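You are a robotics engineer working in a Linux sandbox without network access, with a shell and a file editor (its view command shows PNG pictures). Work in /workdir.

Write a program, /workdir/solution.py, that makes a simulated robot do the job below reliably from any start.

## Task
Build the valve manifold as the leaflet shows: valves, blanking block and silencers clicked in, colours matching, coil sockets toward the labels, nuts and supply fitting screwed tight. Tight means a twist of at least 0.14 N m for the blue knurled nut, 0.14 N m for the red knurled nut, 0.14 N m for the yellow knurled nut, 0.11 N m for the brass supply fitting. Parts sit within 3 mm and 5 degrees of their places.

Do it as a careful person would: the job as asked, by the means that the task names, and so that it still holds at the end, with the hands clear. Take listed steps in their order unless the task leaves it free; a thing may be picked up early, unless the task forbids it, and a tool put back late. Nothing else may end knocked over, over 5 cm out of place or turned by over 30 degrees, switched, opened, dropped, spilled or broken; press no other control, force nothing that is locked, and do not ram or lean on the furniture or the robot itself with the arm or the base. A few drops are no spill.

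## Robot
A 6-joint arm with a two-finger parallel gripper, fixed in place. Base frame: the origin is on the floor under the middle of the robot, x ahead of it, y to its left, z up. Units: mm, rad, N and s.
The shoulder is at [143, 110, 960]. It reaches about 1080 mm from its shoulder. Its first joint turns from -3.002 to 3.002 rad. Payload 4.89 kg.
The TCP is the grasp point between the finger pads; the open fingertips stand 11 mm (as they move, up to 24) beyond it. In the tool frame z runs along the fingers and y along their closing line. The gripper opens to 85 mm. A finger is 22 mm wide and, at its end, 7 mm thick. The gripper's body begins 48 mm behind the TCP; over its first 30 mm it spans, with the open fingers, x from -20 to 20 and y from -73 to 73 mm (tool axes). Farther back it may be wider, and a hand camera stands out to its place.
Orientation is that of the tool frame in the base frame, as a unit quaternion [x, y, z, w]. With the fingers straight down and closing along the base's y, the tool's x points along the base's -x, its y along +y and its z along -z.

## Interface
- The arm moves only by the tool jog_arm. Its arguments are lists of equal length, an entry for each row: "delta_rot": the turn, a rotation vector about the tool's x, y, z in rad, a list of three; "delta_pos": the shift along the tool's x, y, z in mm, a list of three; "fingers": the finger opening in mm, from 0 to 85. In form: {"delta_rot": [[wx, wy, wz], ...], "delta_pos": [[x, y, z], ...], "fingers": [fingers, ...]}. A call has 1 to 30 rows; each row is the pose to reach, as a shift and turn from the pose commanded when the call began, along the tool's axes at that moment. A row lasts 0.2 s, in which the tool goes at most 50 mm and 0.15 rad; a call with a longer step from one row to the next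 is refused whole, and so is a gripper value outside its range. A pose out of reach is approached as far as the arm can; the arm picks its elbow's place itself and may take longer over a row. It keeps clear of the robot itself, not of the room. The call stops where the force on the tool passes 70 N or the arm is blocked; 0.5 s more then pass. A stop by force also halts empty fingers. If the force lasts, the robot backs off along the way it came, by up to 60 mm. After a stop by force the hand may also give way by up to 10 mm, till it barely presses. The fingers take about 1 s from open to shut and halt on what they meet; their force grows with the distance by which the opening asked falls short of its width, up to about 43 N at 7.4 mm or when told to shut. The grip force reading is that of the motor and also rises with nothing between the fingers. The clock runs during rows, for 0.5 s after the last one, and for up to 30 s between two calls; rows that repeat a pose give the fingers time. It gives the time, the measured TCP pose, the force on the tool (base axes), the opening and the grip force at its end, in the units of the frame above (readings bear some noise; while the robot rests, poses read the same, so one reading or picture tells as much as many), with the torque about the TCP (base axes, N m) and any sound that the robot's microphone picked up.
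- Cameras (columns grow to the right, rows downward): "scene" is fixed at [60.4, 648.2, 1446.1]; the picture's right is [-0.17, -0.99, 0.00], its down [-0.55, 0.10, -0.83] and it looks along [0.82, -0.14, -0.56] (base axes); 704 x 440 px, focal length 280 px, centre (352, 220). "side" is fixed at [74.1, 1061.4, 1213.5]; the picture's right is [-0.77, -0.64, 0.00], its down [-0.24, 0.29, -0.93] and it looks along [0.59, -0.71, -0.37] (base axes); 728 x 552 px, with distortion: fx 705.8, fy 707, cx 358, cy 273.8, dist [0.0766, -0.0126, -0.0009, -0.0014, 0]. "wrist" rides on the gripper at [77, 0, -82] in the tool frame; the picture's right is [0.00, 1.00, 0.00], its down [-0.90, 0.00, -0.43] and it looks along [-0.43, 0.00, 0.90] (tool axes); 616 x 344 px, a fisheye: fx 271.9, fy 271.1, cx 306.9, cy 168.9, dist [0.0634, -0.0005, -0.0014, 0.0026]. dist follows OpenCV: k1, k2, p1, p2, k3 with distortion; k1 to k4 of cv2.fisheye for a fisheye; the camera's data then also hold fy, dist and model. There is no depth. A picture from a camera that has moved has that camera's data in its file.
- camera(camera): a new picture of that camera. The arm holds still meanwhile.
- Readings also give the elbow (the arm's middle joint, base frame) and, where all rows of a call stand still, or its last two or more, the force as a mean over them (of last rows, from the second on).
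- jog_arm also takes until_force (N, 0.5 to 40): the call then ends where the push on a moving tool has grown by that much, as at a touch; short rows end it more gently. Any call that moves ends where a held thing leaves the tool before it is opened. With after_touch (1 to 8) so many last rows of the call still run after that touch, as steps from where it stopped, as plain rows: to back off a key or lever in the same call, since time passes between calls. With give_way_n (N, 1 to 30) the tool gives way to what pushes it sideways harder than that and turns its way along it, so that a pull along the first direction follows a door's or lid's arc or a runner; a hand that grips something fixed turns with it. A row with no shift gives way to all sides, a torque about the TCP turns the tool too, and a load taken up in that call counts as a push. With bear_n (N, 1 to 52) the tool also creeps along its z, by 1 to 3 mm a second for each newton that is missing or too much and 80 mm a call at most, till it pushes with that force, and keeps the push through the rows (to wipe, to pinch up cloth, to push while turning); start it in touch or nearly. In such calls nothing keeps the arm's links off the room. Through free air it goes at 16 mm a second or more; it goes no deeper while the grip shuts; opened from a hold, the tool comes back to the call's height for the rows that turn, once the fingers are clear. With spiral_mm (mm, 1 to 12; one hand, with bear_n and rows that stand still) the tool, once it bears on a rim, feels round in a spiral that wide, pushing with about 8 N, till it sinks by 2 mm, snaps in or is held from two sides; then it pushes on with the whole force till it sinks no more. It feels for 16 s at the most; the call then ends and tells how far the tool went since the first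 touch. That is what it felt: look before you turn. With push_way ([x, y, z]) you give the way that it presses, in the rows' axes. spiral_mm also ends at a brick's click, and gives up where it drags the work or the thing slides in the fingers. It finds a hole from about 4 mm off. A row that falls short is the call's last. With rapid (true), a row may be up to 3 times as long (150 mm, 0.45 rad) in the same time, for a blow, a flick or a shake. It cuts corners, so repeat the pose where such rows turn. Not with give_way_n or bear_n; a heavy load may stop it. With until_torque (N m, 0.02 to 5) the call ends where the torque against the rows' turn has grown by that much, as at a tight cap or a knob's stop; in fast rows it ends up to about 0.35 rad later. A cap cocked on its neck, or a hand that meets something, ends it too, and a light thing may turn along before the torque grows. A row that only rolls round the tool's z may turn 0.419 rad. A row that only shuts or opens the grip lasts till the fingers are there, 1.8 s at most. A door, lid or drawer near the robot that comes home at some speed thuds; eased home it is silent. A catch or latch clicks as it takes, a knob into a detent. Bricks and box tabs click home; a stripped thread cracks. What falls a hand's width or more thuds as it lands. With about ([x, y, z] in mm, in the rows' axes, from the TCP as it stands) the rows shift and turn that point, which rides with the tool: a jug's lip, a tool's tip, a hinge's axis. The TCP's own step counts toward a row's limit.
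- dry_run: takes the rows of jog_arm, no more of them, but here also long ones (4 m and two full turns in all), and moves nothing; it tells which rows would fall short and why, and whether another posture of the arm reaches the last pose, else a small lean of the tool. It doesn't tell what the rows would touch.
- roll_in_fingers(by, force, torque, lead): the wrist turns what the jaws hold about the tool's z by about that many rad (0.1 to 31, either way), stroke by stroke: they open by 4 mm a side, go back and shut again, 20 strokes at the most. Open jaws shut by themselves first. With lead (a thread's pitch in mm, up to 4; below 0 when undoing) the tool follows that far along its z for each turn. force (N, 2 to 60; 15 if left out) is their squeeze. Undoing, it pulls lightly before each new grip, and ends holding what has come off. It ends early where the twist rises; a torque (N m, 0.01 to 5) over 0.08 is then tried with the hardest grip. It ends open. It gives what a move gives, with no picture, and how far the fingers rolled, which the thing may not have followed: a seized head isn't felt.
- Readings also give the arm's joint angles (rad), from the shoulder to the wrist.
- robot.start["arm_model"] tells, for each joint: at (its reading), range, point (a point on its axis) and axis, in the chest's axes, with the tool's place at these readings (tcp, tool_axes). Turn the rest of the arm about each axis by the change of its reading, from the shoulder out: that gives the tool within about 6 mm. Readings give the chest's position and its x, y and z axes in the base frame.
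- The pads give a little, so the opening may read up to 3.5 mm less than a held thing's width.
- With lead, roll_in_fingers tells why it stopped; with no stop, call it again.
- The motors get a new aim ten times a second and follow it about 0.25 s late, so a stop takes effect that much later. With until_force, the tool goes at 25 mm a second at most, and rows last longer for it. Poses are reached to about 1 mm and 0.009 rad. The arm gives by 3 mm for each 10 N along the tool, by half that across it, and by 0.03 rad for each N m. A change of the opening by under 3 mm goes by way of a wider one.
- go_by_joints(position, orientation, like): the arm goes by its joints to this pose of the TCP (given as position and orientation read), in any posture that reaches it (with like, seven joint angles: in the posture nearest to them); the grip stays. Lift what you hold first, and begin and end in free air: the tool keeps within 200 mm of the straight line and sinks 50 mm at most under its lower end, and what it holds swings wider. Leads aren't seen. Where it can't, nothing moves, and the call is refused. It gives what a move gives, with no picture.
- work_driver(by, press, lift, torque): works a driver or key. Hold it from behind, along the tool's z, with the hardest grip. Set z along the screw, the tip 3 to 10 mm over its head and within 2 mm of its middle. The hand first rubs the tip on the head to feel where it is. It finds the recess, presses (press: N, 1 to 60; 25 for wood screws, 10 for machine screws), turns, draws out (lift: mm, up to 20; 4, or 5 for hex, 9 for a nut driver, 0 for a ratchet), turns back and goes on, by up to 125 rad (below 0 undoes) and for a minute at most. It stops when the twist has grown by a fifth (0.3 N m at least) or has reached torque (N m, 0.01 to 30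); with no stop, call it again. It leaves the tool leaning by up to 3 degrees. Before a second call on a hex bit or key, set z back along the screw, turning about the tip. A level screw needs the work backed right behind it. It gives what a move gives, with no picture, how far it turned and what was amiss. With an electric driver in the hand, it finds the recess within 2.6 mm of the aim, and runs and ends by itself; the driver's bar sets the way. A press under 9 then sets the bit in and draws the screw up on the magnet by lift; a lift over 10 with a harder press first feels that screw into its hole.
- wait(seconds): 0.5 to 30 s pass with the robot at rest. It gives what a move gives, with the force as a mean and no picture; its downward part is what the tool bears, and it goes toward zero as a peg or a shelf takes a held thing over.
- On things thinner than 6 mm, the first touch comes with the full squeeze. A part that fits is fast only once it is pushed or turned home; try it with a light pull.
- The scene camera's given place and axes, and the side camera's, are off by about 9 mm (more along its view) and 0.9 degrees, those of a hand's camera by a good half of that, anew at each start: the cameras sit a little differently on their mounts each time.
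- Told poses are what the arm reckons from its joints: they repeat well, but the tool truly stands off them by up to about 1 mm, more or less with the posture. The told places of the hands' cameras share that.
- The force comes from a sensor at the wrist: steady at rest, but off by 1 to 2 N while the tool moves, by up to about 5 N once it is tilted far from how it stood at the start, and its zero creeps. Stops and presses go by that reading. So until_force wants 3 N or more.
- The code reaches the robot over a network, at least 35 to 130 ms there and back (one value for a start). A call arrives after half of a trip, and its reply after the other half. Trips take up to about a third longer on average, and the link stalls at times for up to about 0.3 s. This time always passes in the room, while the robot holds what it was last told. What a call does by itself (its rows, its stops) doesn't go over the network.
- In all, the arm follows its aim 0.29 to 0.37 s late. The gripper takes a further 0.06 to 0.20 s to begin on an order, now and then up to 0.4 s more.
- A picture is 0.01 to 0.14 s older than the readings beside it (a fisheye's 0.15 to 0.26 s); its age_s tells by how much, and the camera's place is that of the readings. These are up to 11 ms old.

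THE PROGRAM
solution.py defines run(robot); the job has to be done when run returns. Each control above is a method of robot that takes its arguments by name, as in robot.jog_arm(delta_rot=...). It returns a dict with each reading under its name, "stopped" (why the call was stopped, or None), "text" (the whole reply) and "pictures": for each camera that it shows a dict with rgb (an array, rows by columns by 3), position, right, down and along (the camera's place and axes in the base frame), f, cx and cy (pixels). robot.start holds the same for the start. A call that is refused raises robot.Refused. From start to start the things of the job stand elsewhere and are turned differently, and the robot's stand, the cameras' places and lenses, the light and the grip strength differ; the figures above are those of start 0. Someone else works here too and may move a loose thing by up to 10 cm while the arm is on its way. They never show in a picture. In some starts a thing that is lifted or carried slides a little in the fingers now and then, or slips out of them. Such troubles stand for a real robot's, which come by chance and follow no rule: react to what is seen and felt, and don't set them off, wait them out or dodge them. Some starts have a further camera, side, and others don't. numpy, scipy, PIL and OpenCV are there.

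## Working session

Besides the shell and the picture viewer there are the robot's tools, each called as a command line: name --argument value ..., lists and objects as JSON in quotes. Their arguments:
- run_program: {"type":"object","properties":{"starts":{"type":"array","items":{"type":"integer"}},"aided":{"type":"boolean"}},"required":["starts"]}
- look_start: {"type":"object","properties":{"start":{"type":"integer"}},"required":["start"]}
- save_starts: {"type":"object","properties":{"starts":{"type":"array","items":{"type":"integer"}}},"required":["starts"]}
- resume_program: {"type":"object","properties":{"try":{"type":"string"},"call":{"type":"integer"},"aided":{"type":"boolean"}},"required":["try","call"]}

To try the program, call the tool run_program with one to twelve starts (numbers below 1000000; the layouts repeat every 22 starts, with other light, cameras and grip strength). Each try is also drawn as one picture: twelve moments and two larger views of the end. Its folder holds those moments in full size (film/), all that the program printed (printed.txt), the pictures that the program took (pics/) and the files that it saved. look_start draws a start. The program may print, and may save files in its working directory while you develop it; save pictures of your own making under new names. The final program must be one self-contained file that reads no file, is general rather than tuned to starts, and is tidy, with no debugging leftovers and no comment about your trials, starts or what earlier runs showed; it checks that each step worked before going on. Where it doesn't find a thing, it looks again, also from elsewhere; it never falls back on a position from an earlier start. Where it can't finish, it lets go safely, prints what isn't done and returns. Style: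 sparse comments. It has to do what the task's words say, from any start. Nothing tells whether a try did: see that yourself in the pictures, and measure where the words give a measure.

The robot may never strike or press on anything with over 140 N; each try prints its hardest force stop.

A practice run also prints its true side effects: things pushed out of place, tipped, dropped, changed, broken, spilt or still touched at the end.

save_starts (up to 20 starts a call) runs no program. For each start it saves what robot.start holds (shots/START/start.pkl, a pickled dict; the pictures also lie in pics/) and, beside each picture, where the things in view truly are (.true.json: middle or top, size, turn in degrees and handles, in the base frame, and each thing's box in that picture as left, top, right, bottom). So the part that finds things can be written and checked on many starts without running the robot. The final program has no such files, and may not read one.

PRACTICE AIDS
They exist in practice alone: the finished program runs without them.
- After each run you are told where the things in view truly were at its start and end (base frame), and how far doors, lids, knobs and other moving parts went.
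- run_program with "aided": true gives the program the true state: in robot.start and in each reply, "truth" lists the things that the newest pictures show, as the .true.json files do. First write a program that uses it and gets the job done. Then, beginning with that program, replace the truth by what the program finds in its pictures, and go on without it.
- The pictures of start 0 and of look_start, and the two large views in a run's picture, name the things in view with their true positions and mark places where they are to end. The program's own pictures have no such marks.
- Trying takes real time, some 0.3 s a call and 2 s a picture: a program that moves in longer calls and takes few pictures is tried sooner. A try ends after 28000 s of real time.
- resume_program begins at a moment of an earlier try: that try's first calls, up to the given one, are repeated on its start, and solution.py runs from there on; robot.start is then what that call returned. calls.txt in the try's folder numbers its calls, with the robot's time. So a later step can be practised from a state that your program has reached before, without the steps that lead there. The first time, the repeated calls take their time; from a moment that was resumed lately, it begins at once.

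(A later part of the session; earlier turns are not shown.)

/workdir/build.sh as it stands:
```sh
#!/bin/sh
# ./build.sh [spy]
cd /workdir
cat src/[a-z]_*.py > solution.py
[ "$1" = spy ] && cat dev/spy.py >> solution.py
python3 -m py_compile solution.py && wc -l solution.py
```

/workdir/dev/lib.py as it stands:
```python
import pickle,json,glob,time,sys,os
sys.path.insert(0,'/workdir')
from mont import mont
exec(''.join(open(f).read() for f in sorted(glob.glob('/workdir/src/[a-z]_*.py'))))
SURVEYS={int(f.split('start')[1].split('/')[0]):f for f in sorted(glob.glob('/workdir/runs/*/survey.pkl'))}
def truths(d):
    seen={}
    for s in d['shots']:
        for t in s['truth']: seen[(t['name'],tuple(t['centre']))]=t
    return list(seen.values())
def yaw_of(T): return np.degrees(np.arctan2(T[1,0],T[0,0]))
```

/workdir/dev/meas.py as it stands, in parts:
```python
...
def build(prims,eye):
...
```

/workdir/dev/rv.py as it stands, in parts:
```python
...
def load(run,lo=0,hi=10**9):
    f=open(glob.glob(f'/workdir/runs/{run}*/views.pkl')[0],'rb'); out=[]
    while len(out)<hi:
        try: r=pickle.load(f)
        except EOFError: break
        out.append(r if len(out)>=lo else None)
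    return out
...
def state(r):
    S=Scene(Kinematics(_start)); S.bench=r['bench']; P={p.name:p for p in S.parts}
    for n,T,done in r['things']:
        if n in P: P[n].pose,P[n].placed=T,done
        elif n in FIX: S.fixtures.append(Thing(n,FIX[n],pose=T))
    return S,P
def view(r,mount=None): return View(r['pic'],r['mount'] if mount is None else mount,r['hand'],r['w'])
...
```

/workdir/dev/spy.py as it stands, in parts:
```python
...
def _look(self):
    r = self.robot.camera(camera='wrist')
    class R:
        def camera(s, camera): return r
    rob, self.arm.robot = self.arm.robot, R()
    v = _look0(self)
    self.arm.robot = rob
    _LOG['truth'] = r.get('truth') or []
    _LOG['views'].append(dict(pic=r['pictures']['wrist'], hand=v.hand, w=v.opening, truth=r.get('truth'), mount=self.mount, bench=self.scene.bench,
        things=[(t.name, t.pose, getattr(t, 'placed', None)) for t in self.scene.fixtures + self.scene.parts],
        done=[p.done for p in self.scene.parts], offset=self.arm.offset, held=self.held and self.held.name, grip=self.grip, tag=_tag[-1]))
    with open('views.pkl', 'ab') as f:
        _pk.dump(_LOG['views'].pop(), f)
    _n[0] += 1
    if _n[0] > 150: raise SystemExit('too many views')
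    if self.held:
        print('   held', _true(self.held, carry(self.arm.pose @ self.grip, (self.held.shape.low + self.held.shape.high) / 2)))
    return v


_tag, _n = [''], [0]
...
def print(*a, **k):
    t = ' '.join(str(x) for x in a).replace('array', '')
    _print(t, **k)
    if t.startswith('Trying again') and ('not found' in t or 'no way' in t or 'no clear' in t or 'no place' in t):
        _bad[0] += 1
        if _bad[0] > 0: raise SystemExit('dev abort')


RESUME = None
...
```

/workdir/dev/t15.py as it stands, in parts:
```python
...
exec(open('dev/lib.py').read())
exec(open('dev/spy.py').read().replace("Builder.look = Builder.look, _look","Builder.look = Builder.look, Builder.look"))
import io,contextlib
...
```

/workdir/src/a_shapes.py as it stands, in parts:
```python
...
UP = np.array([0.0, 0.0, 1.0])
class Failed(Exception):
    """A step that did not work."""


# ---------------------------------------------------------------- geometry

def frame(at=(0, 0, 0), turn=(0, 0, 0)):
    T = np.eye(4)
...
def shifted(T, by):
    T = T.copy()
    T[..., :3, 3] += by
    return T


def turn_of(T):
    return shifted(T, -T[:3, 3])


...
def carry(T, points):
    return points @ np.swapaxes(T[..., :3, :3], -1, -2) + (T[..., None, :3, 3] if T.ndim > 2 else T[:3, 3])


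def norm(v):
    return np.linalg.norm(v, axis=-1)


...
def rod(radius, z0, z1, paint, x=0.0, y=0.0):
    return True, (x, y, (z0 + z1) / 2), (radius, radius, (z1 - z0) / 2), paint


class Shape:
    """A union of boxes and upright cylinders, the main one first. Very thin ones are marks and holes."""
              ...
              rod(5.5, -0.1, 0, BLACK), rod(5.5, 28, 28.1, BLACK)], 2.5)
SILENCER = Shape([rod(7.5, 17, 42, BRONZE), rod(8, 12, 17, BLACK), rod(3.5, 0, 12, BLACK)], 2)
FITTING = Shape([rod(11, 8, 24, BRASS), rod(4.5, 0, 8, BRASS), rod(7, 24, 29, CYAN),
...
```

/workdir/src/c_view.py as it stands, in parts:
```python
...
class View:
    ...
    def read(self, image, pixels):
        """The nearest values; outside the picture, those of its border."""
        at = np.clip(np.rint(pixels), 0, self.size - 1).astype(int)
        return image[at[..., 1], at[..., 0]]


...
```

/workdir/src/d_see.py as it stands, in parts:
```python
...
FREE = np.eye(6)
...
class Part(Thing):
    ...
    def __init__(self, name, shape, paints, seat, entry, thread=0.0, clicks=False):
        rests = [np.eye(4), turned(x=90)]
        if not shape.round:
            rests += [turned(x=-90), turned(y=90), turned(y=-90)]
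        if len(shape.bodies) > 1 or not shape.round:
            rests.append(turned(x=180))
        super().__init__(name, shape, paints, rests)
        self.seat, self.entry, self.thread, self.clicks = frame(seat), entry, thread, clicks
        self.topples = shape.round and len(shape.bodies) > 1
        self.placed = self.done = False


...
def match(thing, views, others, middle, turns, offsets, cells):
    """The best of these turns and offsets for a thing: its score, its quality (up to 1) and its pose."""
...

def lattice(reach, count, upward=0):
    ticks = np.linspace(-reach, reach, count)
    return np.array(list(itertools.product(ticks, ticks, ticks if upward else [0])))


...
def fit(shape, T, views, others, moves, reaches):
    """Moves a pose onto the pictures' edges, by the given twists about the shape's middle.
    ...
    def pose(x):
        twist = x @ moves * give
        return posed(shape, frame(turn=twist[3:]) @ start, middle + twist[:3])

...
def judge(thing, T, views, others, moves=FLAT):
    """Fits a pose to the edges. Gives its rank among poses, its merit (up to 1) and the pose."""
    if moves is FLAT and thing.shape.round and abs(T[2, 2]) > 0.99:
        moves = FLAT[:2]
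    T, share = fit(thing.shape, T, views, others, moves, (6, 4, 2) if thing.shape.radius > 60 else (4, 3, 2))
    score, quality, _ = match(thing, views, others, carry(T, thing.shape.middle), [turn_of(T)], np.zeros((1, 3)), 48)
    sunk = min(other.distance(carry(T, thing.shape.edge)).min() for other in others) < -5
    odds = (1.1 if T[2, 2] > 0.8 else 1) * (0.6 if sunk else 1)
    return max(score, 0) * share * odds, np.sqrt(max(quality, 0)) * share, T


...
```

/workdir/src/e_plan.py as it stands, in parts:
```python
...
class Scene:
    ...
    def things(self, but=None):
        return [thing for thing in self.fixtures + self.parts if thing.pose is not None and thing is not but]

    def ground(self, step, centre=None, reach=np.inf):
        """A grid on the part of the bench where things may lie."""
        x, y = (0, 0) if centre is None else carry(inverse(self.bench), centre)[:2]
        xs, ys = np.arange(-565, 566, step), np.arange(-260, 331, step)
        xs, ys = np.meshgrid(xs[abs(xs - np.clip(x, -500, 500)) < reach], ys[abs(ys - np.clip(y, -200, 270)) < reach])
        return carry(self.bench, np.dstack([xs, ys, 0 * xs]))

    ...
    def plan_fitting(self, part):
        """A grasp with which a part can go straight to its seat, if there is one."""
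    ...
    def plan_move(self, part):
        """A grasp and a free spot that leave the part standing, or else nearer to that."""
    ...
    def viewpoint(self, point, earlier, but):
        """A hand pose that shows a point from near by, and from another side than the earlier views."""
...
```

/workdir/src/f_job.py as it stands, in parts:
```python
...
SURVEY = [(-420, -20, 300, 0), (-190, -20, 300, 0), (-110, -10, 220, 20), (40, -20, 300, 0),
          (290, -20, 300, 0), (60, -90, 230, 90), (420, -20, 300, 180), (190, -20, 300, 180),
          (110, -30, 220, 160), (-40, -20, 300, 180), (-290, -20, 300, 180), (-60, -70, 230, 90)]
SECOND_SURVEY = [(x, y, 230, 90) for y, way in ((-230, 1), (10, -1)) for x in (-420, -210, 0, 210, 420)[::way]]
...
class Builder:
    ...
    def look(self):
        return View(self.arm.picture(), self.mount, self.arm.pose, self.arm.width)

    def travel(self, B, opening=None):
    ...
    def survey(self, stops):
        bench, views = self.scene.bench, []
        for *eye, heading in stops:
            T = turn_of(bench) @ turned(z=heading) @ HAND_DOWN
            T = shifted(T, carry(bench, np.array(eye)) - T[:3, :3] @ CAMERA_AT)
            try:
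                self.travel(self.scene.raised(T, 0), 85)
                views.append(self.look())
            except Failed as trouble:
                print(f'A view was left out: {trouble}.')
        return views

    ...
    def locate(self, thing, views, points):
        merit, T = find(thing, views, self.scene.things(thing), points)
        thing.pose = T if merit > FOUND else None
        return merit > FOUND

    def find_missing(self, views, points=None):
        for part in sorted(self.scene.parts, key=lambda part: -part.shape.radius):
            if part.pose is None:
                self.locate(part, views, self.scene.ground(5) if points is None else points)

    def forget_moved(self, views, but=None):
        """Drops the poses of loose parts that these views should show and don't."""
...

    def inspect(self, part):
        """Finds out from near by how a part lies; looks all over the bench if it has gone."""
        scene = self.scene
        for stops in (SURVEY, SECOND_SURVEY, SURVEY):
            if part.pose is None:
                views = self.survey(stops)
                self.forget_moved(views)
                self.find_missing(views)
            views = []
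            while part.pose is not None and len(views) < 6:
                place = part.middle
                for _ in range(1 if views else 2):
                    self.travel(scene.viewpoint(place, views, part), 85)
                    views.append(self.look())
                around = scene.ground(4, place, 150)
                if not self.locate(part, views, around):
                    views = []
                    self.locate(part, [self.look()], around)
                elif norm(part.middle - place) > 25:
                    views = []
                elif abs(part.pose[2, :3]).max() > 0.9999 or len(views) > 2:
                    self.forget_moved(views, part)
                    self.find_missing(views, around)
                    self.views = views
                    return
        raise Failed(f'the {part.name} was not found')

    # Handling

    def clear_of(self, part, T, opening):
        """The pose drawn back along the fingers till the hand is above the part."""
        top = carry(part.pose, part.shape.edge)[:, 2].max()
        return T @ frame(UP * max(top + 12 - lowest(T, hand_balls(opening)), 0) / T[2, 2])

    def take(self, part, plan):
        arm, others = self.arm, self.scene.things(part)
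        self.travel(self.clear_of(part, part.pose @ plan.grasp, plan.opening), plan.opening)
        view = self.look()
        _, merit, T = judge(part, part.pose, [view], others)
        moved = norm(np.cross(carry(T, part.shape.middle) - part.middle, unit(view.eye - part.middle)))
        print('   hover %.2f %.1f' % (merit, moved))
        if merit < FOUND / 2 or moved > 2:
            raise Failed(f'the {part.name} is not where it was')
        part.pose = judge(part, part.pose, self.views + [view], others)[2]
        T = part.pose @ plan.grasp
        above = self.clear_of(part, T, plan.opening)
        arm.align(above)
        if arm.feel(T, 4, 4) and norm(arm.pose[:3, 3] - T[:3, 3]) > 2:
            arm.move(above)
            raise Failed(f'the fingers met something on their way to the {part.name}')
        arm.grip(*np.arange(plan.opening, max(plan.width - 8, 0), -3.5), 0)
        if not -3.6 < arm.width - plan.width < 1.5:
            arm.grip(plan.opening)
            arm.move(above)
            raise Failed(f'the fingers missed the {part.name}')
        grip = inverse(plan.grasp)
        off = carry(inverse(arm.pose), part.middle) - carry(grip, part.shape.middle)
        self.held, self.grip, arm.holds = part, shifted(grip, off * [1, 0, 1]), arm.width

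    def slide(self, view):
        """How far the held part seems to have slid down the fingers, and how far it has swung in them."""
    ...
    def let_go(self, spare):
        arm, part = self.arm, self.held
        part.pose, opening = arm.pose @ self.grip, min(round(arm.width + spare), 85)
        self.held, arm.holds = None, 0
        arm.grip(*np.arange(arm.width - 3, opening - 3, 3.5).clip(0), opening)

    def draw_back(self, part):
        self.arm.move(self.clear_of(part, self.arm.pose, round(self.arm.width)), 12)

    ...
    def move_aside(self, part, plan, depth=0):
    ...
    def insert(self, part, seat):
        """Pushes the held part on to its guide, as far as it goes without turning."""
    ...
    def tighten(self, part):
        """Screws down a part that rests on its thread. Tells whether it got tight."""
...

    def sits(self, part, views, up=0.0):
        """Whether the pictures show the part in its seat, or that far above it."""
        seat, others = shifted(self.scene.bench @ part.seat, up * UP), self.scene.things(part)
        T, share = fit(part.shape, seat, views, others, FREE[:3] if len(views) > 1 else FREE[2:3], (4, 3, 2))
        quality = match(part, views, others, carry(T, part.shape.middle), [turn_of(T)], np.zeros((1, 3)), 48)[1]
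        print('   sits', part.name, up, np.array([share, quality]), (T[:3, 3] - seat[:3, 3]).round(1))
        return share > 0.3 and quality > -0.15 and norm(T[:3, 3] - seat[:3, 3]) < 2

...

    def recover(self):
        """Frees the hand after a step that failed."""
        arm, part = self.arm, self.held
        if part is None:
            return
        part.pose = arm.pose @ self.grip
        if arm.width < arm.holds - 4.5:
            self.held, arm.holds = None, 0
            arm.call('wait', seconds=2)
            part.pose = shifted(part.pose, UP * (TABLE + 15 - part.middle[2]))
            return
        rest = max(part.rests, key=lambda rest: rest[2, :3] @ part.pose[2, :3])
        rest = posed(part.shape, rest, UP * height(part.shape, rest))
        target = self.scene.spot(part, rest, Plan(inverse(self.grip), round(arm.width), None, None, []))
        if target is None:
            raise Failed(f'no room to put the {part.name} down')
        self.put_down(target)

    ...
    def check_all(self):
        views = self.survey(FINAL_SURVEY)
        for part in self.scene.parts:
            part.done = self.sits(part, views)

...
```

View /workdir/v/a.png

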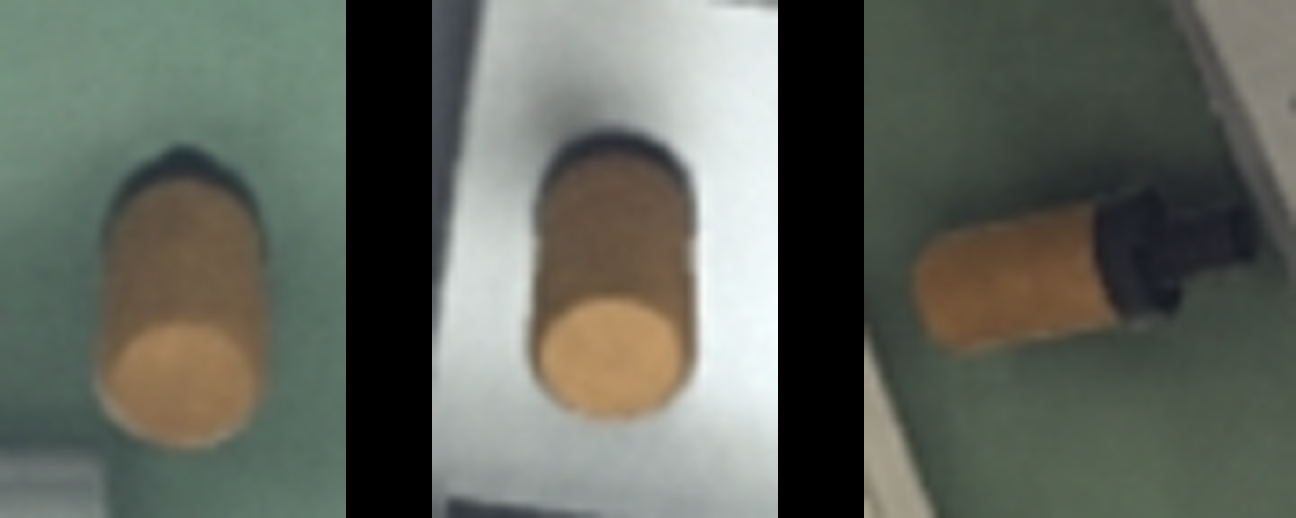

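```bash
cd /workdir && python3 - <<'EOF'
p='src/a_shapes.py'; s=open(p).read()
s=s.replace("SILENCER = Shape([rod(7.5, 17, 42, BRONZE), rod(8, 12, 17, BLACK), rod(3.5, 0, 12, BLACK)], 2)",
"SILENCER = Shape([rod(7.5, 17, 40.5, BRONZE), rod(6.4, 40.5, 42, BRONZE), rod(7.9, 12, 17, BLACK),\n                  rod(3.5, 0, 12, BLACK)], 2)")
s=s.replace('''    """A step that did not work."""
''','''    """A step that did not work."""


class Missing(Failed):
    """A thing that is nowhere to be seen."""
''')
open(p,'w').write(s)

p='src/d_see.py'; s=open(p).read()
s+='''

def on_guide(part, views, others, seat):
    """How far above its seat the pictures show a part on its guide, or None if it is not there."""
    best, moves = (0, None), FREE[:3] if len(views) > 1 else FREE[2:3]
    for up in np.arange(0, part.entry + 1, 3):
        T, share = fit(part.shape, shifted(seat, up * UP), views, others, moves, (3, 2))
        off = T[:3, 3] - seat[:3, 3]
        if share > 0.33 and norm(off[:2]) < 2 and off[2] > -2.5:
            quality = colour_match(part, T, views, others)[1]
            rank = share * (1 + quality) * (1 if up else 1.2)
            if quality > -0.1 and rank > best[0]:
                best = rank, off[2], share, quality
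    print('   guide', part.name, len(views), np.array(best[1:] if best[0] else []))
    return best[1]
'''
s=s.replace('''    score, quality, _ = match(thing, views, others, carry(T, thing.shape.middle), [turn_of(T)], np.zeros((1, 3)), 48)
''','''    score, quality = colour_match(thing, T, views, others)
''')
s=s.replace('''def lattice(reach''','''def colour_match(thing, T, views, others):
    return match(thing, views, others, carry(T, thing.shape.middle), [turn_of(T)], np.zeros((1, 3)), 48)[:2]


def lattice(reach''')
open(p,'w').write(s)

p='src/f_job.py'; s=open(p).read()
old=s[s.index("    def inspect(self, part):"):s.index("    # Handling")]
new='''    def look_at(self, part, views):
        self.travel(self.scene.viewpoint(part.middle, views, part), 85)
        return views + [self.look()]

    def rise(self, part, views):
        return on_guide(part, views, self.scene.things(part), self.scene.bench @ part.seat)

    def inspect(self, part):
        """Finds out from near by how a part lies; looks all over the bench if it has gone."""
        scene, views, surveys = self.scene, [], [SURVEY, SECOND_SURVEY, SURVEY]
        seat = scene.bench @ part.seat
        for _ in range(8):
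            while part.pose is None:
                if not surveys:
                    raise Missing(f'the {part.name} was not found')
                all_round = self.survey(surveys.pop(0))
                self.forget_moved(all_round)
                self.find_missing(all_round)
            place = part.middle
            views = self.views = self.look_at(part, views or self.look_at(part, []))
            if part.carried and norm(place[:2] - seat[:2, 3]) < 50 and (up := self.rise(part, views)) is not None:
                part.pose, part.placed = shifted(seat, up * UP), part.thread > 0
                return
            around = scene.ground(4, place, 150)
            if not self.locate(part, views, around):
                self.locate(part, views[-1:], around)
                views = []
            elif norm(part.middle - place) > 25:
                views = []
            elif abs(part.pose[2, :3]).max() > 0.9999 or len(views) > 2:
                self.forget_moved(views, part)
                self.find_missing(views, around)
                return
        raise Missing(f'the {part.name} could not be made out')

'''
s=s.replace(old,new)
old=s[s.index("    def sits(self"):s.index("    def recover(self")]
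new='''    def is_home(self, part, views):
        up = self.rise(part, views)
        return up is not None and up < 2.5

    def bring(self, part):
        """Puts a part on its guide, or else moves something so that this can be done next."""
        self.inspect(part)
        if part.placed:
            return
        plan = self.scene.plan_fitting(part)
        if plan is None or plan.blockers:
            self.move_aside(part, plan or self.scene.plan_move(part))
        else:
            self.take(part, plan)
            self.insert(part, plan.target)
            self.let_go(10)
            part.placed = True

    def finish(self, part):
        """Tightens a placed part if it has a thread, and checks that it is home."""
        tight = not part.thread or self.tighten(part)
        self.draw_back(part)
        part.pose, views = self.scene.bench @ part.seat, [self.look()]
        while tight and not (home := self.is_home(part, views)) and len(views) < 3:
            views = self.look_at(part, views)
        part.placed = part.done = tight and home
        if not part.done:
            raise Failed(f'the {part.name} is not home')

'''
s=s.replace(old,new)
s=s.replace("            except Failed as trouble:\n                print(f'Trying again","            except Missing:\n                raise\n            except Failed as trouble:\n                print(f'Trying again")
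s=s.replace("part.done = self.sits(part, views)","part.done = self.is_home(part, views)")
s=s.replace("arm.holds = part, shifted(grip, off * [1, 0, 1]), arm.width\n","arm.holds = part, shifted(grip, off * [1, 0, 1]), arm.width\n        part.carried = True\n")
open(p,'w').write(s)
p='src/d_see.py'; s=open(p).read()
s=s.replace("self.placed = self.done = False","self.carried = self.placed = self.done = False"); open(p,'w').write(s)
p='dev/spy.py'; s=open(p).read()
s=s.replace("if _n[0] > 150:","if _n[0] > 125:").replace("    if t.startswith('Trying again') and (","    if t.startswith('Trying again') and ('not home' in t or "); open(p,'w').write(s)
EOF
cat > dev/t20.py <<'EOF'
# on_guide for every part in every 'finish' view of the given runs: presence vs truth
exec(open('dev/rv.py').read())
for run in sys.argv[1:]:
  for i,r in enumerate(load(run,0,125)):
    if r['tag'] in ('finish','') :
        S,P=state(r); v=view(r); print(run,i,[p.name for p in S.parts if p.placed][-1:])
        for p in S.parts:
            seat=S.bench@p.seat
            if not p.placed and norm(v.eye-seat[:3,3])<220:
                import io,contextlib
                with contextlib.redirect_stdout(io.StringIO()) as o: up=on_guide(p,[v],S.things(p),seat)
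                if up is not None: print(o.getvalue(),end='')
EOF
python3 dev/t20.py 017; grep camera runs/017_start17/calls.txt | sed -n '43,60p' | tr '\n' ' '; head -3 runs/017_start17/calls.txt
```

```text
017 4 ['blanking block']
   guide coil for the red valve 1 [23.55  0.43 -0.06]
017 9 ['rear silencer']
017 10 ['rear silencer']
017 11 ['rear silencer']
150 441.5 s camera 151 441.6 s camera 153 444.0 s camera 155 448.9 s camera 158 461.1 s camera 165 478.9 s camera 171 488.6 s camera 173 491.9 s camera 175 496.9 s camera 177 502.7 s camera 181 512.4 s camera 187 523.0 s camera 189 528.0 s camera 192 536.5 s camera 194 541.6 s camera 196 546.6 s camera 199 555.5 s camera 200 556.1 s camera 1 4.6 s jog_arm
2 4.7 s camera
3 7.9 s jog_arm
```

```bash
cd /workdir && sed -i 's/if quality > -0.1 and rank > best\[0\]:/if quality > (-0.1 if part.clicks else 0.15) and rank > best[0]:/' src/d_see.py && sed -i "s/done=\[p.done for p in self.scene.parts\],/time=r['time_s'], done=[p.done for p in self.scene.parts],/" dev/spy.py && cat > resume.sh <<'EOF'
#!/bin/sh
# ./resume.sh RUNDIR VIEW : build with spy restoring the state of that view; prints the call number
cd /workdir; ./build.sh spy
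sed -i "s/^RESUME = None/RESUME = ('$1', $2)/" solution.py
python3 - <<E
import pickle
f=open('runs/$1/views.pkl','rb')
for _ in range($2+1): r=pickle.load(f)
print(r['tag'],r['held'],r.get('time'),[l.strip() for l in open('runs/$1/calls.txt') if 'camera' in l and abs(float(l.split()[1])-r.get('time',0))<0.15])
E
EOF
./resume.sh 017_start17 9; rm -rf runs/015_start17/pics runs/017_start17/pics
```

```text
1674 solution.py
finish None None []
```

resume_program --try "017_start17" --call 187 --aided true

```text
start 17: the program crashed; ended at 527 s after 3 calls; force stops 0; side effects: none; picture: runs/018_start17/film.png
truly, at the start (base frame, mm): black solenoid coil middle [620.0, -211.0, 754.0], turned -86.0 degrees; black solenoid coil middle [444.0, 164.0, 754.0], turned 79.0 degrees; black solenoid coil middle [650.0, 1.0, 758.0], turned 35.0 degrees; blue air valve middle [511.0, 329.0, 772.0], turned -76.0 degrees; blue knurled nut middle [482.0, 246.0, 746.0], turned 86.0 degrees; red air valve middle [451.0, 494.0, 772.0], turned -75.0 degrees; red knurled nut middle [433.0, -2.0, 746.0], turned -84.0 degrees; yellow air valve middle [442.0, 393.0, 772.0], turned -102.0 degrees; yellow knurled nut middle [447.0, -95.0, 746.0], turned 70.0 degrees; grey blanking block middle [610.0, 549.0, 753.0], turned 111.0 degrees; bronze silencer middle [848.0, -181.0, 761.0], turned -85.0 degrees; bronze silencer middle [451.0, 84.0, 761.0], turned -154.0 degrees; brass supply fitting middle [771.0, 50.0, 754.0], turned -134.0 degrees; white fitting block middle [505.0, -5.0, 749.0], turned -90.0 degrees; leaflet middle [840.0, 350.0, 873.0], turned -86.0 degrees; cream coil tray middle [640.0, -55.0, 745.0], turned -90.0 degrees
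truly, at the end (base frame, mm): black solenoid coil middle [620.0, -211.0, 754.0], turned -86.0 degrees; black solenoid coil middle [444.0, 164.0, 754.0], turned 79.0 degrees; black solenoid coil middle [650.0, 1.0, 758.0], turned 35.0 degrees; blue air valve middle [645.0, 307.0, 808.0], turned -90.0 degrees; blue knurled nut middle [482.0, 246.0, 746.0], turned 86.0 degrees; red air valve middle [645.0, 259.0, 808.0], turned -90.0 degrees; red knurled nut middle [433.0, -2.0, 746.0], turned -84.0 degrees; yellow air valve middle [645.0, 211.0, 808.0], turned -90.0 degrees; yellow knurled nut middle [447.0, -95.0, 746.0], turned 70.0 degrees; grey blanking block middle [645.0, 163.0, 785.0], turned -90.0 degrees; bronze silencer middle [848.0, -181.0, 761.0], turned -85.0 degrees; bronze silencer middle [665.0, 113.0, 785.0], turned -154.0 degrees; brass supply fitting middle [645.0, 359.0, 783.0], turned -116.0 degrees; cream coil tray middle [640.0, -55.0, 745.0], turned -90.0 degrees; white fitting block middle [505.0, -5.0, 749.0], turned -90.0 degrees
Traceback (most recent call last):
  File "solution.py", line 1563, in run
    builder.install(part)
    ~~~~~~~~~~~~~~~^^^^^^
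  File "solution.py", line 1674, in <lambda>
    Builder.install = lambda self, part: part.done or _install(self, part)
                                                      ~~~~~~~~^^^^^^^^^^^^
  File "solution.py", line 1530, in install
    self.bring(part)
    ~~~~~~~~~~^^^^^^
  File "solution.py", line 1484, in bring
    self.inspect(part)
    ~~~~~~~~~~~~^^^^^^
  File "solution.py", line 1620, in g
    r = f(self, *a, **k)
  File "solution.py", line 1338, in inspect
    views = self.views = self.look_at(part, views or self.look_at(part, []))
                                                     ~~~~~~~~~~~~^^^^^^^^^^
  File "solution.py", line 1321, in look_at
    return views + [self.look()]
                    ~~~~~~~~~^^
  File "solution.py", line 1601, in _look
    time=r['time_s'], done=[p.done for p in self.scene.parts], offset=self.arm.offset, held=self.held and self.held.name, grip=self.grip, tag=_tag[-1]))
         ~^^^^^^^^^^
KeyError: 'time_s'
```

```bash
cd /workdir && sed -i "s/time=r\['time_s'\]/time=self.arm.reading['time_s']/" dev/spy.py && sed -i "s/abs(float(l.split()\[1\])-r.get('time',0))<0.15\])/float(l.split()[1])>=r.get('time',0)][:1])/" resume.sh && ./resume.sh 017_start17 9
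```

```text
1674 solution.py
finish None None ['2 4.7 s camera']
```

resume_program --try "017_start17" --call 187 --aided true

```text
start 17: the program crashed; ended at 770 s after 107 calls; force stops 0; side effects: none; picture: runs/019_start17/film.png
truly, at the start (base frame, mm): black solenoid coil middle [620.0, -211.0, 754.0], turned -86.0 degrees; black solenoid coil middle [444.0, 164.0, 754.0], turned 79.0 degrees; black solenoid coil middle [650.0, 1.0, 758.0], turned 35.0 degrees; blue air valve middle [511.0, 329.0, 772.0], turned -76.0 degrees; blue knurled nut middle [482.0, 246.0, 746.0], turned 86.0 degrees; red air valve middle [451.0, 494.0, 772.0], turned -75.0 degrees; red knurled nut middle [433.0, -2.0, 746.0], turned -84.0 degrees; yellow air valve middle [442.0, 393.0, 772.0], turned -102.0 degrees; yellow knurled nut middle [447.0, -95.0, 746.0], turned 70.0 degrees; grey blanking block middle [610.0, 549.0, 753.0], turned 111.0 degrees; bronze silencer middle [848.0, -181.0, 761.0], turned -85.0 degrees; bronze silencer middle [451.0, 84.0, 761.0], turned -154.0 degrees; brass supply fitting middle [771.0, 50.0, 754.0], turned -134.0 degrees; white fitting block middle [505.0, -5.0, 749.0], turned -90.0 degrees; leaflet middle [840.0, 350.0, 873.0], turned -86.0 degrees; cream coil tray middle [640.0, -55.0, 745.0], turned -90.0 degrees
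truly, at the end (base frame, mm): black solenoid coil middle [652.0, 259.0, 816.0], turned -90.0 degrees; black solenoid coil middle [652.0, 211.0, 816.0], turned -90.0 degrees; black solenoid coil middle [652.0, 307.0, 816.0], turned -90.0 degrees; blue air valve middle [645.0, 307.0, 808.0], turned -90.0 degrees; blue knurled nut middle [657.0, 307.0, 843.0], turned -62.0 degrees; red air valve middle [645.0, 259.0, 808.0], turned -90.0 degrees; red knurled nut middle [433.0, -2.0, 746.0], turned -84.0 degrees; yellow air valve middle [645.0, 211.0, 808.0], turned -90.0 degrees; yellow knurled nut middle [447.0, -95.0, 746.0], turned 70.0 degrees; grey blanking block middle [645.0, 163.0, 785.0], turned -90.0 degrees; bronze silencer middle [625.0, 113.0, 785.0], turned -70.0 degrees; bronze silencer middle [665.0, 113.0, 785.0], turned -154.0 degrees; brass supply fitting middle [645.0, 359.0, 783.0], turned -116.0 degrees; leaflet middle [840.0, 350.0, 873.0], turned -86.0 degrees; black valve tray middle [603.0, 516.0, 745.0], turned -90.0 degrees; white fitting block middle [505.0, -5.0, 749.0], turned -90.0 degrees
53  0.79]
[v7 t572] coil for the blue valve: [646.5   5.9 758. ] yaw 36.0 tilt 0.0 TRUE-est [ 0.5 -0.9 -0. ] yaw 35.0 tilt 0 cpu 0.7
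   fit ('tilt 0', ([-0., -0., 35.]), 24.0, 38.0, ([656., 308., 802.]), 'tilt 0', []) cpu 0.7
   hover 0.50 0.3
   took [646.4   5.7 758. ] yaw 35.2 tilt 0.0 TRUE-est [ 0.7 -0.7 -0. ] yaw 35.0 tilt 0 23.9
   held TRUE-est [ 0.2 -1.1 -0.1] yaw -90.0 tilt 0
   slide [-0.16  1.8   0.58]
   deck [-0.11  0.29  0.  ] 0.84
   press 5 [ 0.3 -0.2  0.3] [] True
   guide coil for the blue valve 1 [0.11 0.43 0.7 ]
[v12 t619] coil for the red valve: [ 624.2 -210.1  754. ] yaw -85.5 tilt 0.0 TRUE-est [ 0.8 -0.5 -0. ] yaw -86.0 tilt 0 cpu 0.7
   fit ('tilt 0', ([-0., -0., 35.]), 24.0, 38.0, ([656., 260., 802.]), 'tilt 0', []) cpu 0.2
   hover 0.00 0.1
Trying again: the coil for the red valve is not where it was.
[v17 t643] coil for the red valve: [ 687.5 -249.7  754. ] yaw -85.3 tilt 0.0 TRUE-est [ 0.5 -0.9 -0. ] yaw -86.0 tilt 0 cpu 1.2
   fit ('tilt 0', ([-0., -0., 35.]), 24.0, 38.0, ([656., 260., 802.]), 'tilt 0', []) cpu 0.2
   hover 0.55 0.3
   took [ 687.6 -249.7  754. ] yaw -85.8 tilt 0.0 TRUE-est [ 0.4 -0.9 -0. ] yaw -86.0 tilt 0 23.9
   held TRUE-est [ 1.1 -0.6 -0. ] yaw -90.0 tilt 0
   slide [-0.47  2.    0.56]
   deck [-0.21  0.11  0.  ] 0.82
   press 5 [ 0.2 -0.2  0.5] [] True
   guide coil for the red valve 1 [0.22 0.55 0.69]
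[v22 t686] coil for the yellow valve: [439.  165.6 754. ] yaw 78.7 tilt 0.0 TRUE-est [ 0.1 -0.6 -0. ] yaw 79.0 tilt 0 cpu 0.7
   fit ('tilt 0', ([-0., -0., 35.]), 24.0, 38.0, ([656., 212., 802.]), 'tilt 0', []) cpu 0.2
   hover 0.55 0.3
   took [439.  165.5 754. ] yaw 78.6 tilt 0.0 TRUE-est [ 0.1 -0.5 -0. ] yaw 79.0 tilt 0 23.9
   held TRUE-est [-0.2 -1.  -0.1] yaw -90.0 tilt 0
   slide [-1.03  1.31  0.59]
   deck [-0.38  0.12  0.  ] 0.81
   press 5 [ 0.8 -0.1  0.4] [] True
   guide coil for the yellow valve 1 [-0.69  0.61  0.74]
[v27 t724] blue nut: [481.9 247.3 746. ] yaw 0.0 tilt 0.0 TRUE-est [ 0.1 -1.3 -0. ] yaw 86.0 tilt 0 cpu 0.5
   fit ('tilt 0', ([-0., -0., 27.]), 22.0, 36.0, ([656., 308., 830.]), 'tilt 0', []) cpu 1.1
   hover 0.42 0.3
   took [481.8 247.2 746. ] yaw 0.0 tilt 0.0 TRUE-est [ 0.2 -1.2 -0. ] yaw 86.0 tilt 0 21.7
   held TRUE-est [ 0.3 -0.6 -0.4] yaw 86.0 tilt 0
   slide [-0.31  3.89  0.56]
   deck [-0.23  0.45  0.  ] 0.83
   press 5 [ 0.3 -0.5  1.1] [] True
   roll 2.618 it has come off its thread and is still held [656.5 307.4 863.9]
Trying again: the blue nut is not home.
dev abort
```

```bash
cd /workdir; for r in 005 006 007 008 009 010 011 012; do echo "== $r"; grep -i "roll\|thread\|pop" runs/${r}_start17/printed.txt | cut -c1-220 | head -8; done; grep -n "roll_in" runs/01[012]_start17/solution.py | cut -c1-200; tail -6 runs/019_start17/calls.txt
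```

```text
== 005
roll {'by': 6.28, 'force': 15, 'lead': 1.0} [641.3, 363.8, 811.2] F [-0.5, -0.1, -0.7] T [0.02, -0.08, -0.01] w 39.9 0.0 t 111.3  ['mean force: [0.19, 0.0, 0.04]', 'fingers rolled: 6.283', 'strokes: 4'] ['mean force', 'f
roll {'by': 25, 'force': 15, 'lead': 1.0, 'torque': 0.2} [641.4, 364.3, 821.5] F [-0.4, 0.7, -0.1] T [-0.07, -0.04, -0.01] w 0.0 25.8 t 134.1 the grip shut on nothing ['mean force: [-0.47, 0.91, 2.34]', 'fingers rolled: 
== 006
== 007
== 008
roll {'by': 6.28, 'force': 15, 'lead': 1.0} [606.4, 88.0, 801.5] F [-1.4, -0.6, -0.1] T [0.02, -0.07, 0.06] w 0.0 24.9 t 33.7 the grip shut on nothing ['mean force: [-3.19, -5.8, 3.99]', 'stops so far: 7, the hardest at 
roll {'by': 25, 'force': 15, 'lead': 1.0, 'torque': 0.2} [606.3, 88.1, 801.5] F [-0.9, -0.5, -0.6] T [0.05, -0.05, 0.05] w 0.0 24.9 t 36.1 the jaws are shut, and hold nothing ['mean force: [-0.86, -0.37, -0.52]', 'stops 
== 009
roll {'by': 6.28, 'force': 15, 'lead': 1.0} [645.6, 360.6, 807.5] F [0.0, 0.2, -0.4] T [-0.01, -0.01, 0.01] w 32.3 0.0 t 102.2  ['mean force: [-0.28, 0.05, -0.47]', 'fingers rolled: 6.283', 'strokes: 4'] ['mean force', '
roll {'by': 25, 'force': 15, 'lead': 1.0, 'torque': 0.2} [645.3, 359.4, 804.9] F [-0.2, 0.1, 0.3] T [-0.02, -0.02, -0.01] w 32.3 0.0 t 167.8  ['mean force: [-0.22, 0.26, 0.45]', 'fingers rolled: 17.977', 'strokes: 7'] ['
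== 010
roll {'by': 25, 'force': 15, 'lead': 1.3, 'torque': 0.2} [645.2, 359.3, 805.1] F [-0.1, 0.3, 0.1] T [-0.03, -0.02, -0.02] w 32.3 0.1 t 191.2 the twist at the wrist rose to the torque asked for ['mean force: [-0.21, 0.33,
fingers rolled: 0.663
== 011
move err [ 0.  -0.1 15.4] [0. 0. 0.] [657.0, 306.9, 865.4] F [-0.4, -0.3, -0.3] T [0.0, -0.1, 0.01] w 22.0 30.2 t 340.9 ['heard: pop', 'stopped in row 12: the force on the tool changed by as much ']
roll {'by': 31, 'force': 15, 'lead': 1.25, 'torque': 0.2} [656.6, 307.2, 862.5] F [-0.1, 0.2, -0.4] T [-0.01, -0.03, -0.02] w 32.7 0.0 t 405.9 ['mean force: [-0.38, -0.12, -0.19]', 'fingers rolled: 18.151', 'strokes: 7']
roll {'by': 31, 'force': 15, 'lead': 1.25, 'torque': 0.2} [656.6, 306.9, 859.8] F [-0.6, -0.2, 0.3] T [0.03, -0.09, -0.01] w 32.7 0.1 t 467.9 ['mean force: [-0.81, -0.18, 0.03]', 'heard: snap', 'fingers rolled: 15.708', 
roll {'by': 31, 'force': 15, 'lead': 1.25, 'torque': 0.2} [657.0, 307.4, 859.3] F [-1.2, 0.5, 0.1] T [-0.07, -0.17, -0.03] w 33.4 0.1 t 503.6 ['mean force: [-0.9, 0.61, -0.19]', 'fingers rolled: 4.032', 'strokes: 4', 'st
== 012
runs/010_start17/solution.py:29:        s.last=s.r.roll_in_fingers(**k); s.rep('roll %s'%k)
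runs/011_start17/solution.py:29:        s.last=s.r.roll_in_fingers(**k); s.rep('roll %s'%k)
runs/012_start17/solution.py:29:        s.last=s.r.roll_in_fingers(**k); s.rep('roll %s'%k)
289 749.0 s jog_arm
290 751.2 s jog_arm
291 752.2 s jog_arm
292 768.5 s roll_in_fingers
293 770.1 s jog_arm
294 770.3 s camera
```

```bash
cd /workdir && cat > solution.py <<'EOF'
import numpy as np
def show(t,r):
    print(t,r['time_s'],r['position'],r['ft_force'],r['grip_width'],r['stopped'],r.get('heard'),r.get('fingers rolled'),r.get('strokes'),r['joint angles'][-1])
def truth(robot):
    print([(t['centre'],t['yaw'],t['tilt']) for t in robot.camera(camera='wrist')['truth'] if 'blue knurled' in t['name']])
def run(robot):
    print(robot.start['text'][-700:]); truth(robot)
    for by in (1.5,3,6,31,31,31):
        r=robot.roll_in_fingers(by=by,force=15,lead=1.25,torque=0.2); show('roll',r); truth(robot)
        if r['stopped'] and 'torque' in r['stopped']: break
EOF
```

```text
(no output)
```

resume_program --try "019_start17" --call 292 --aided true

```text
start 17: the program ran to its end; ended at 932 s after 11 calls; force stops 0; side effects: none; picture: runs/020_start17/film.png
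truly, at the start (base frame, mm): black solenoid coil middle [620.0, -211.0, 754.0], turned -86.0 degrees; black solenoid coil middle [444.0, 164.0, 754.0], turned 79.0 degrees; black solenoid coil middle [650.0, 1.0, 758.0], turned 35.0 degrees; blue air valve middle [511.0, 329.0, 772.0], turned -76.0 degrees; blue knurled nut middle [482.0, 246.0, 746.0], turned 86.0 degrees; red air valve middle [451.0, 494.0, 772.0], turned -75.0 degrees; red knurled nut middle [433.0, -2.0, 746.0], turned -84.0 degrees; yellow air valve middle [442.0, 393.0, 772.0], turned -102.0 degrees; yellow knurled nut middle [447.0, -95.0, 746.0], turned 70.0 degrees; grey blanking block middle [610.0, 549.0, 753.0], turned 111.0 degrees; bronze silencer middle [848.0, -181.0, 761.0], turned -85.0 degrees; bronze silencer middle [451.0, 84.0, 761.0], turned -154.0 degrees; brass supply fitting middle [771.0, 50.0, 754.0], turned -134.0 degrees; white fitting block middle [505.0, -5.0, 749.0], turned -90.0 degrees; leaflet middle [840.0, 350.0, 873.0], turned -86.0 degrees; cream coil tray middle [640.0, -55.0, 745.0], turned -90.0 degrees
truly, at the end (base frame, mm): black solenoid coil middle [652.0, 259.0, 816.0], turned -90.0 degrees; black solenoid coil middle [652.0, 211.0, 816.0], turned -90.0 degrees; black solenoid coil middle [653.0, 307.0, 817.0], turned -89.0 degrees; blue air valve middle [645.0, 307.0, 809.0], turned -89.0 degrees; blue knurled nut middle [658.0, 307.0, 837.0], turned 63.0 degrees; red air valve middle [645.0, 259.0, 808.0], turned -90.0 degrees; red knurled nut middle [433.0, -2.0, 746.0], turned -84.0 degrees; yellow air valve middle [645.0, 211.0, 808.0], turned -90.0 degrees; yellow knurled nut middle [447.0, -95.0, 746.0], turned 70.0 degrees; grey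 blanking block middle [645.0, 163.0, 785.0], turned -90.0 degrees; bronze silencer middle [625.0, 113.0, 785.0], turned -70.0 degrees; bronze silencer middle [665.0, 113.0, 785.0], turned -154.0 degrees; brass supply fitting middle [645.0, 359.0, 783.0], turned -116.0 degrees; leaflet middle [840.0, 350.0, 873.0], turned -86.0 degrees; black valve tray middle [603.0, 516.0, 745.0], turned -90.0 degrees; white fitting block middle [505.0, -5.0, 749.0], turned -90.0 degrees
time_s: 768.5
position: [657.1, 306.7, 863.8]
orientation: [-0.383, 0.924, -0.002, -0.001]
ft_force: [0.2, 0.6, -0.2]
ft_torque: [-0.01, 0.08, -0.04]
grip_width: 21.3
finger_force: 31.9
joint angles: [0.276, 0.569, 0.0, 1.574, 2.143, 1.576, -0.51]
elbow: [278.0, 69.0, 1318.2]
chest position: [0.0, 0.0, 960.0]
chest axes: [[1.0, 0.0, 0.0], [0.0, 1.0, 0.0], [0.0, 0.0, 1.0]]
heard: pop
fingers rolled: 2.618
strokes: 3
stopped: it has come off its thread and is still held
[([657.0, 307.0, 843.0], -62.0, 0)]
roll 776.3 [657.2, 307.1, 863.5] [0.8, 0.3, -0.9] 32.3 None None 1.501 2 0.984
[([657.0, 307.0, 843.0], -147.0, 0)]
roll 794.2 [657.0, 306.5, 863.1] [0.9, 0.3, 0.1] 32.3 None None 3.002 3 1.892
[([657.0, 307.0, 842.0], 41.0, 0)]
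roll 822.2 [657.1, 306.8, 862.3] [0.6, -0.1, 0.3] 32.3 None None 6.004 3 1.607
[([657.0, 307.0, 841.0], 58.0, 0)]
roll 884.8 [658.7, 307.6, 860.6] [0.3, -0.1, 0.2] 32.3 None None 16.755 6 2.646
[([658.0, 307.0, 839.0], 178.0, 1)]
roll 931.8 [659.1, 307.1, 859.9] [0.5, -0.2, 0.5] 32.3 the twist at the wrist rose to the torque asked for None 7.994 5 0.532
[([658.0, 307.0, 837.0], 63.0, 1)]
```

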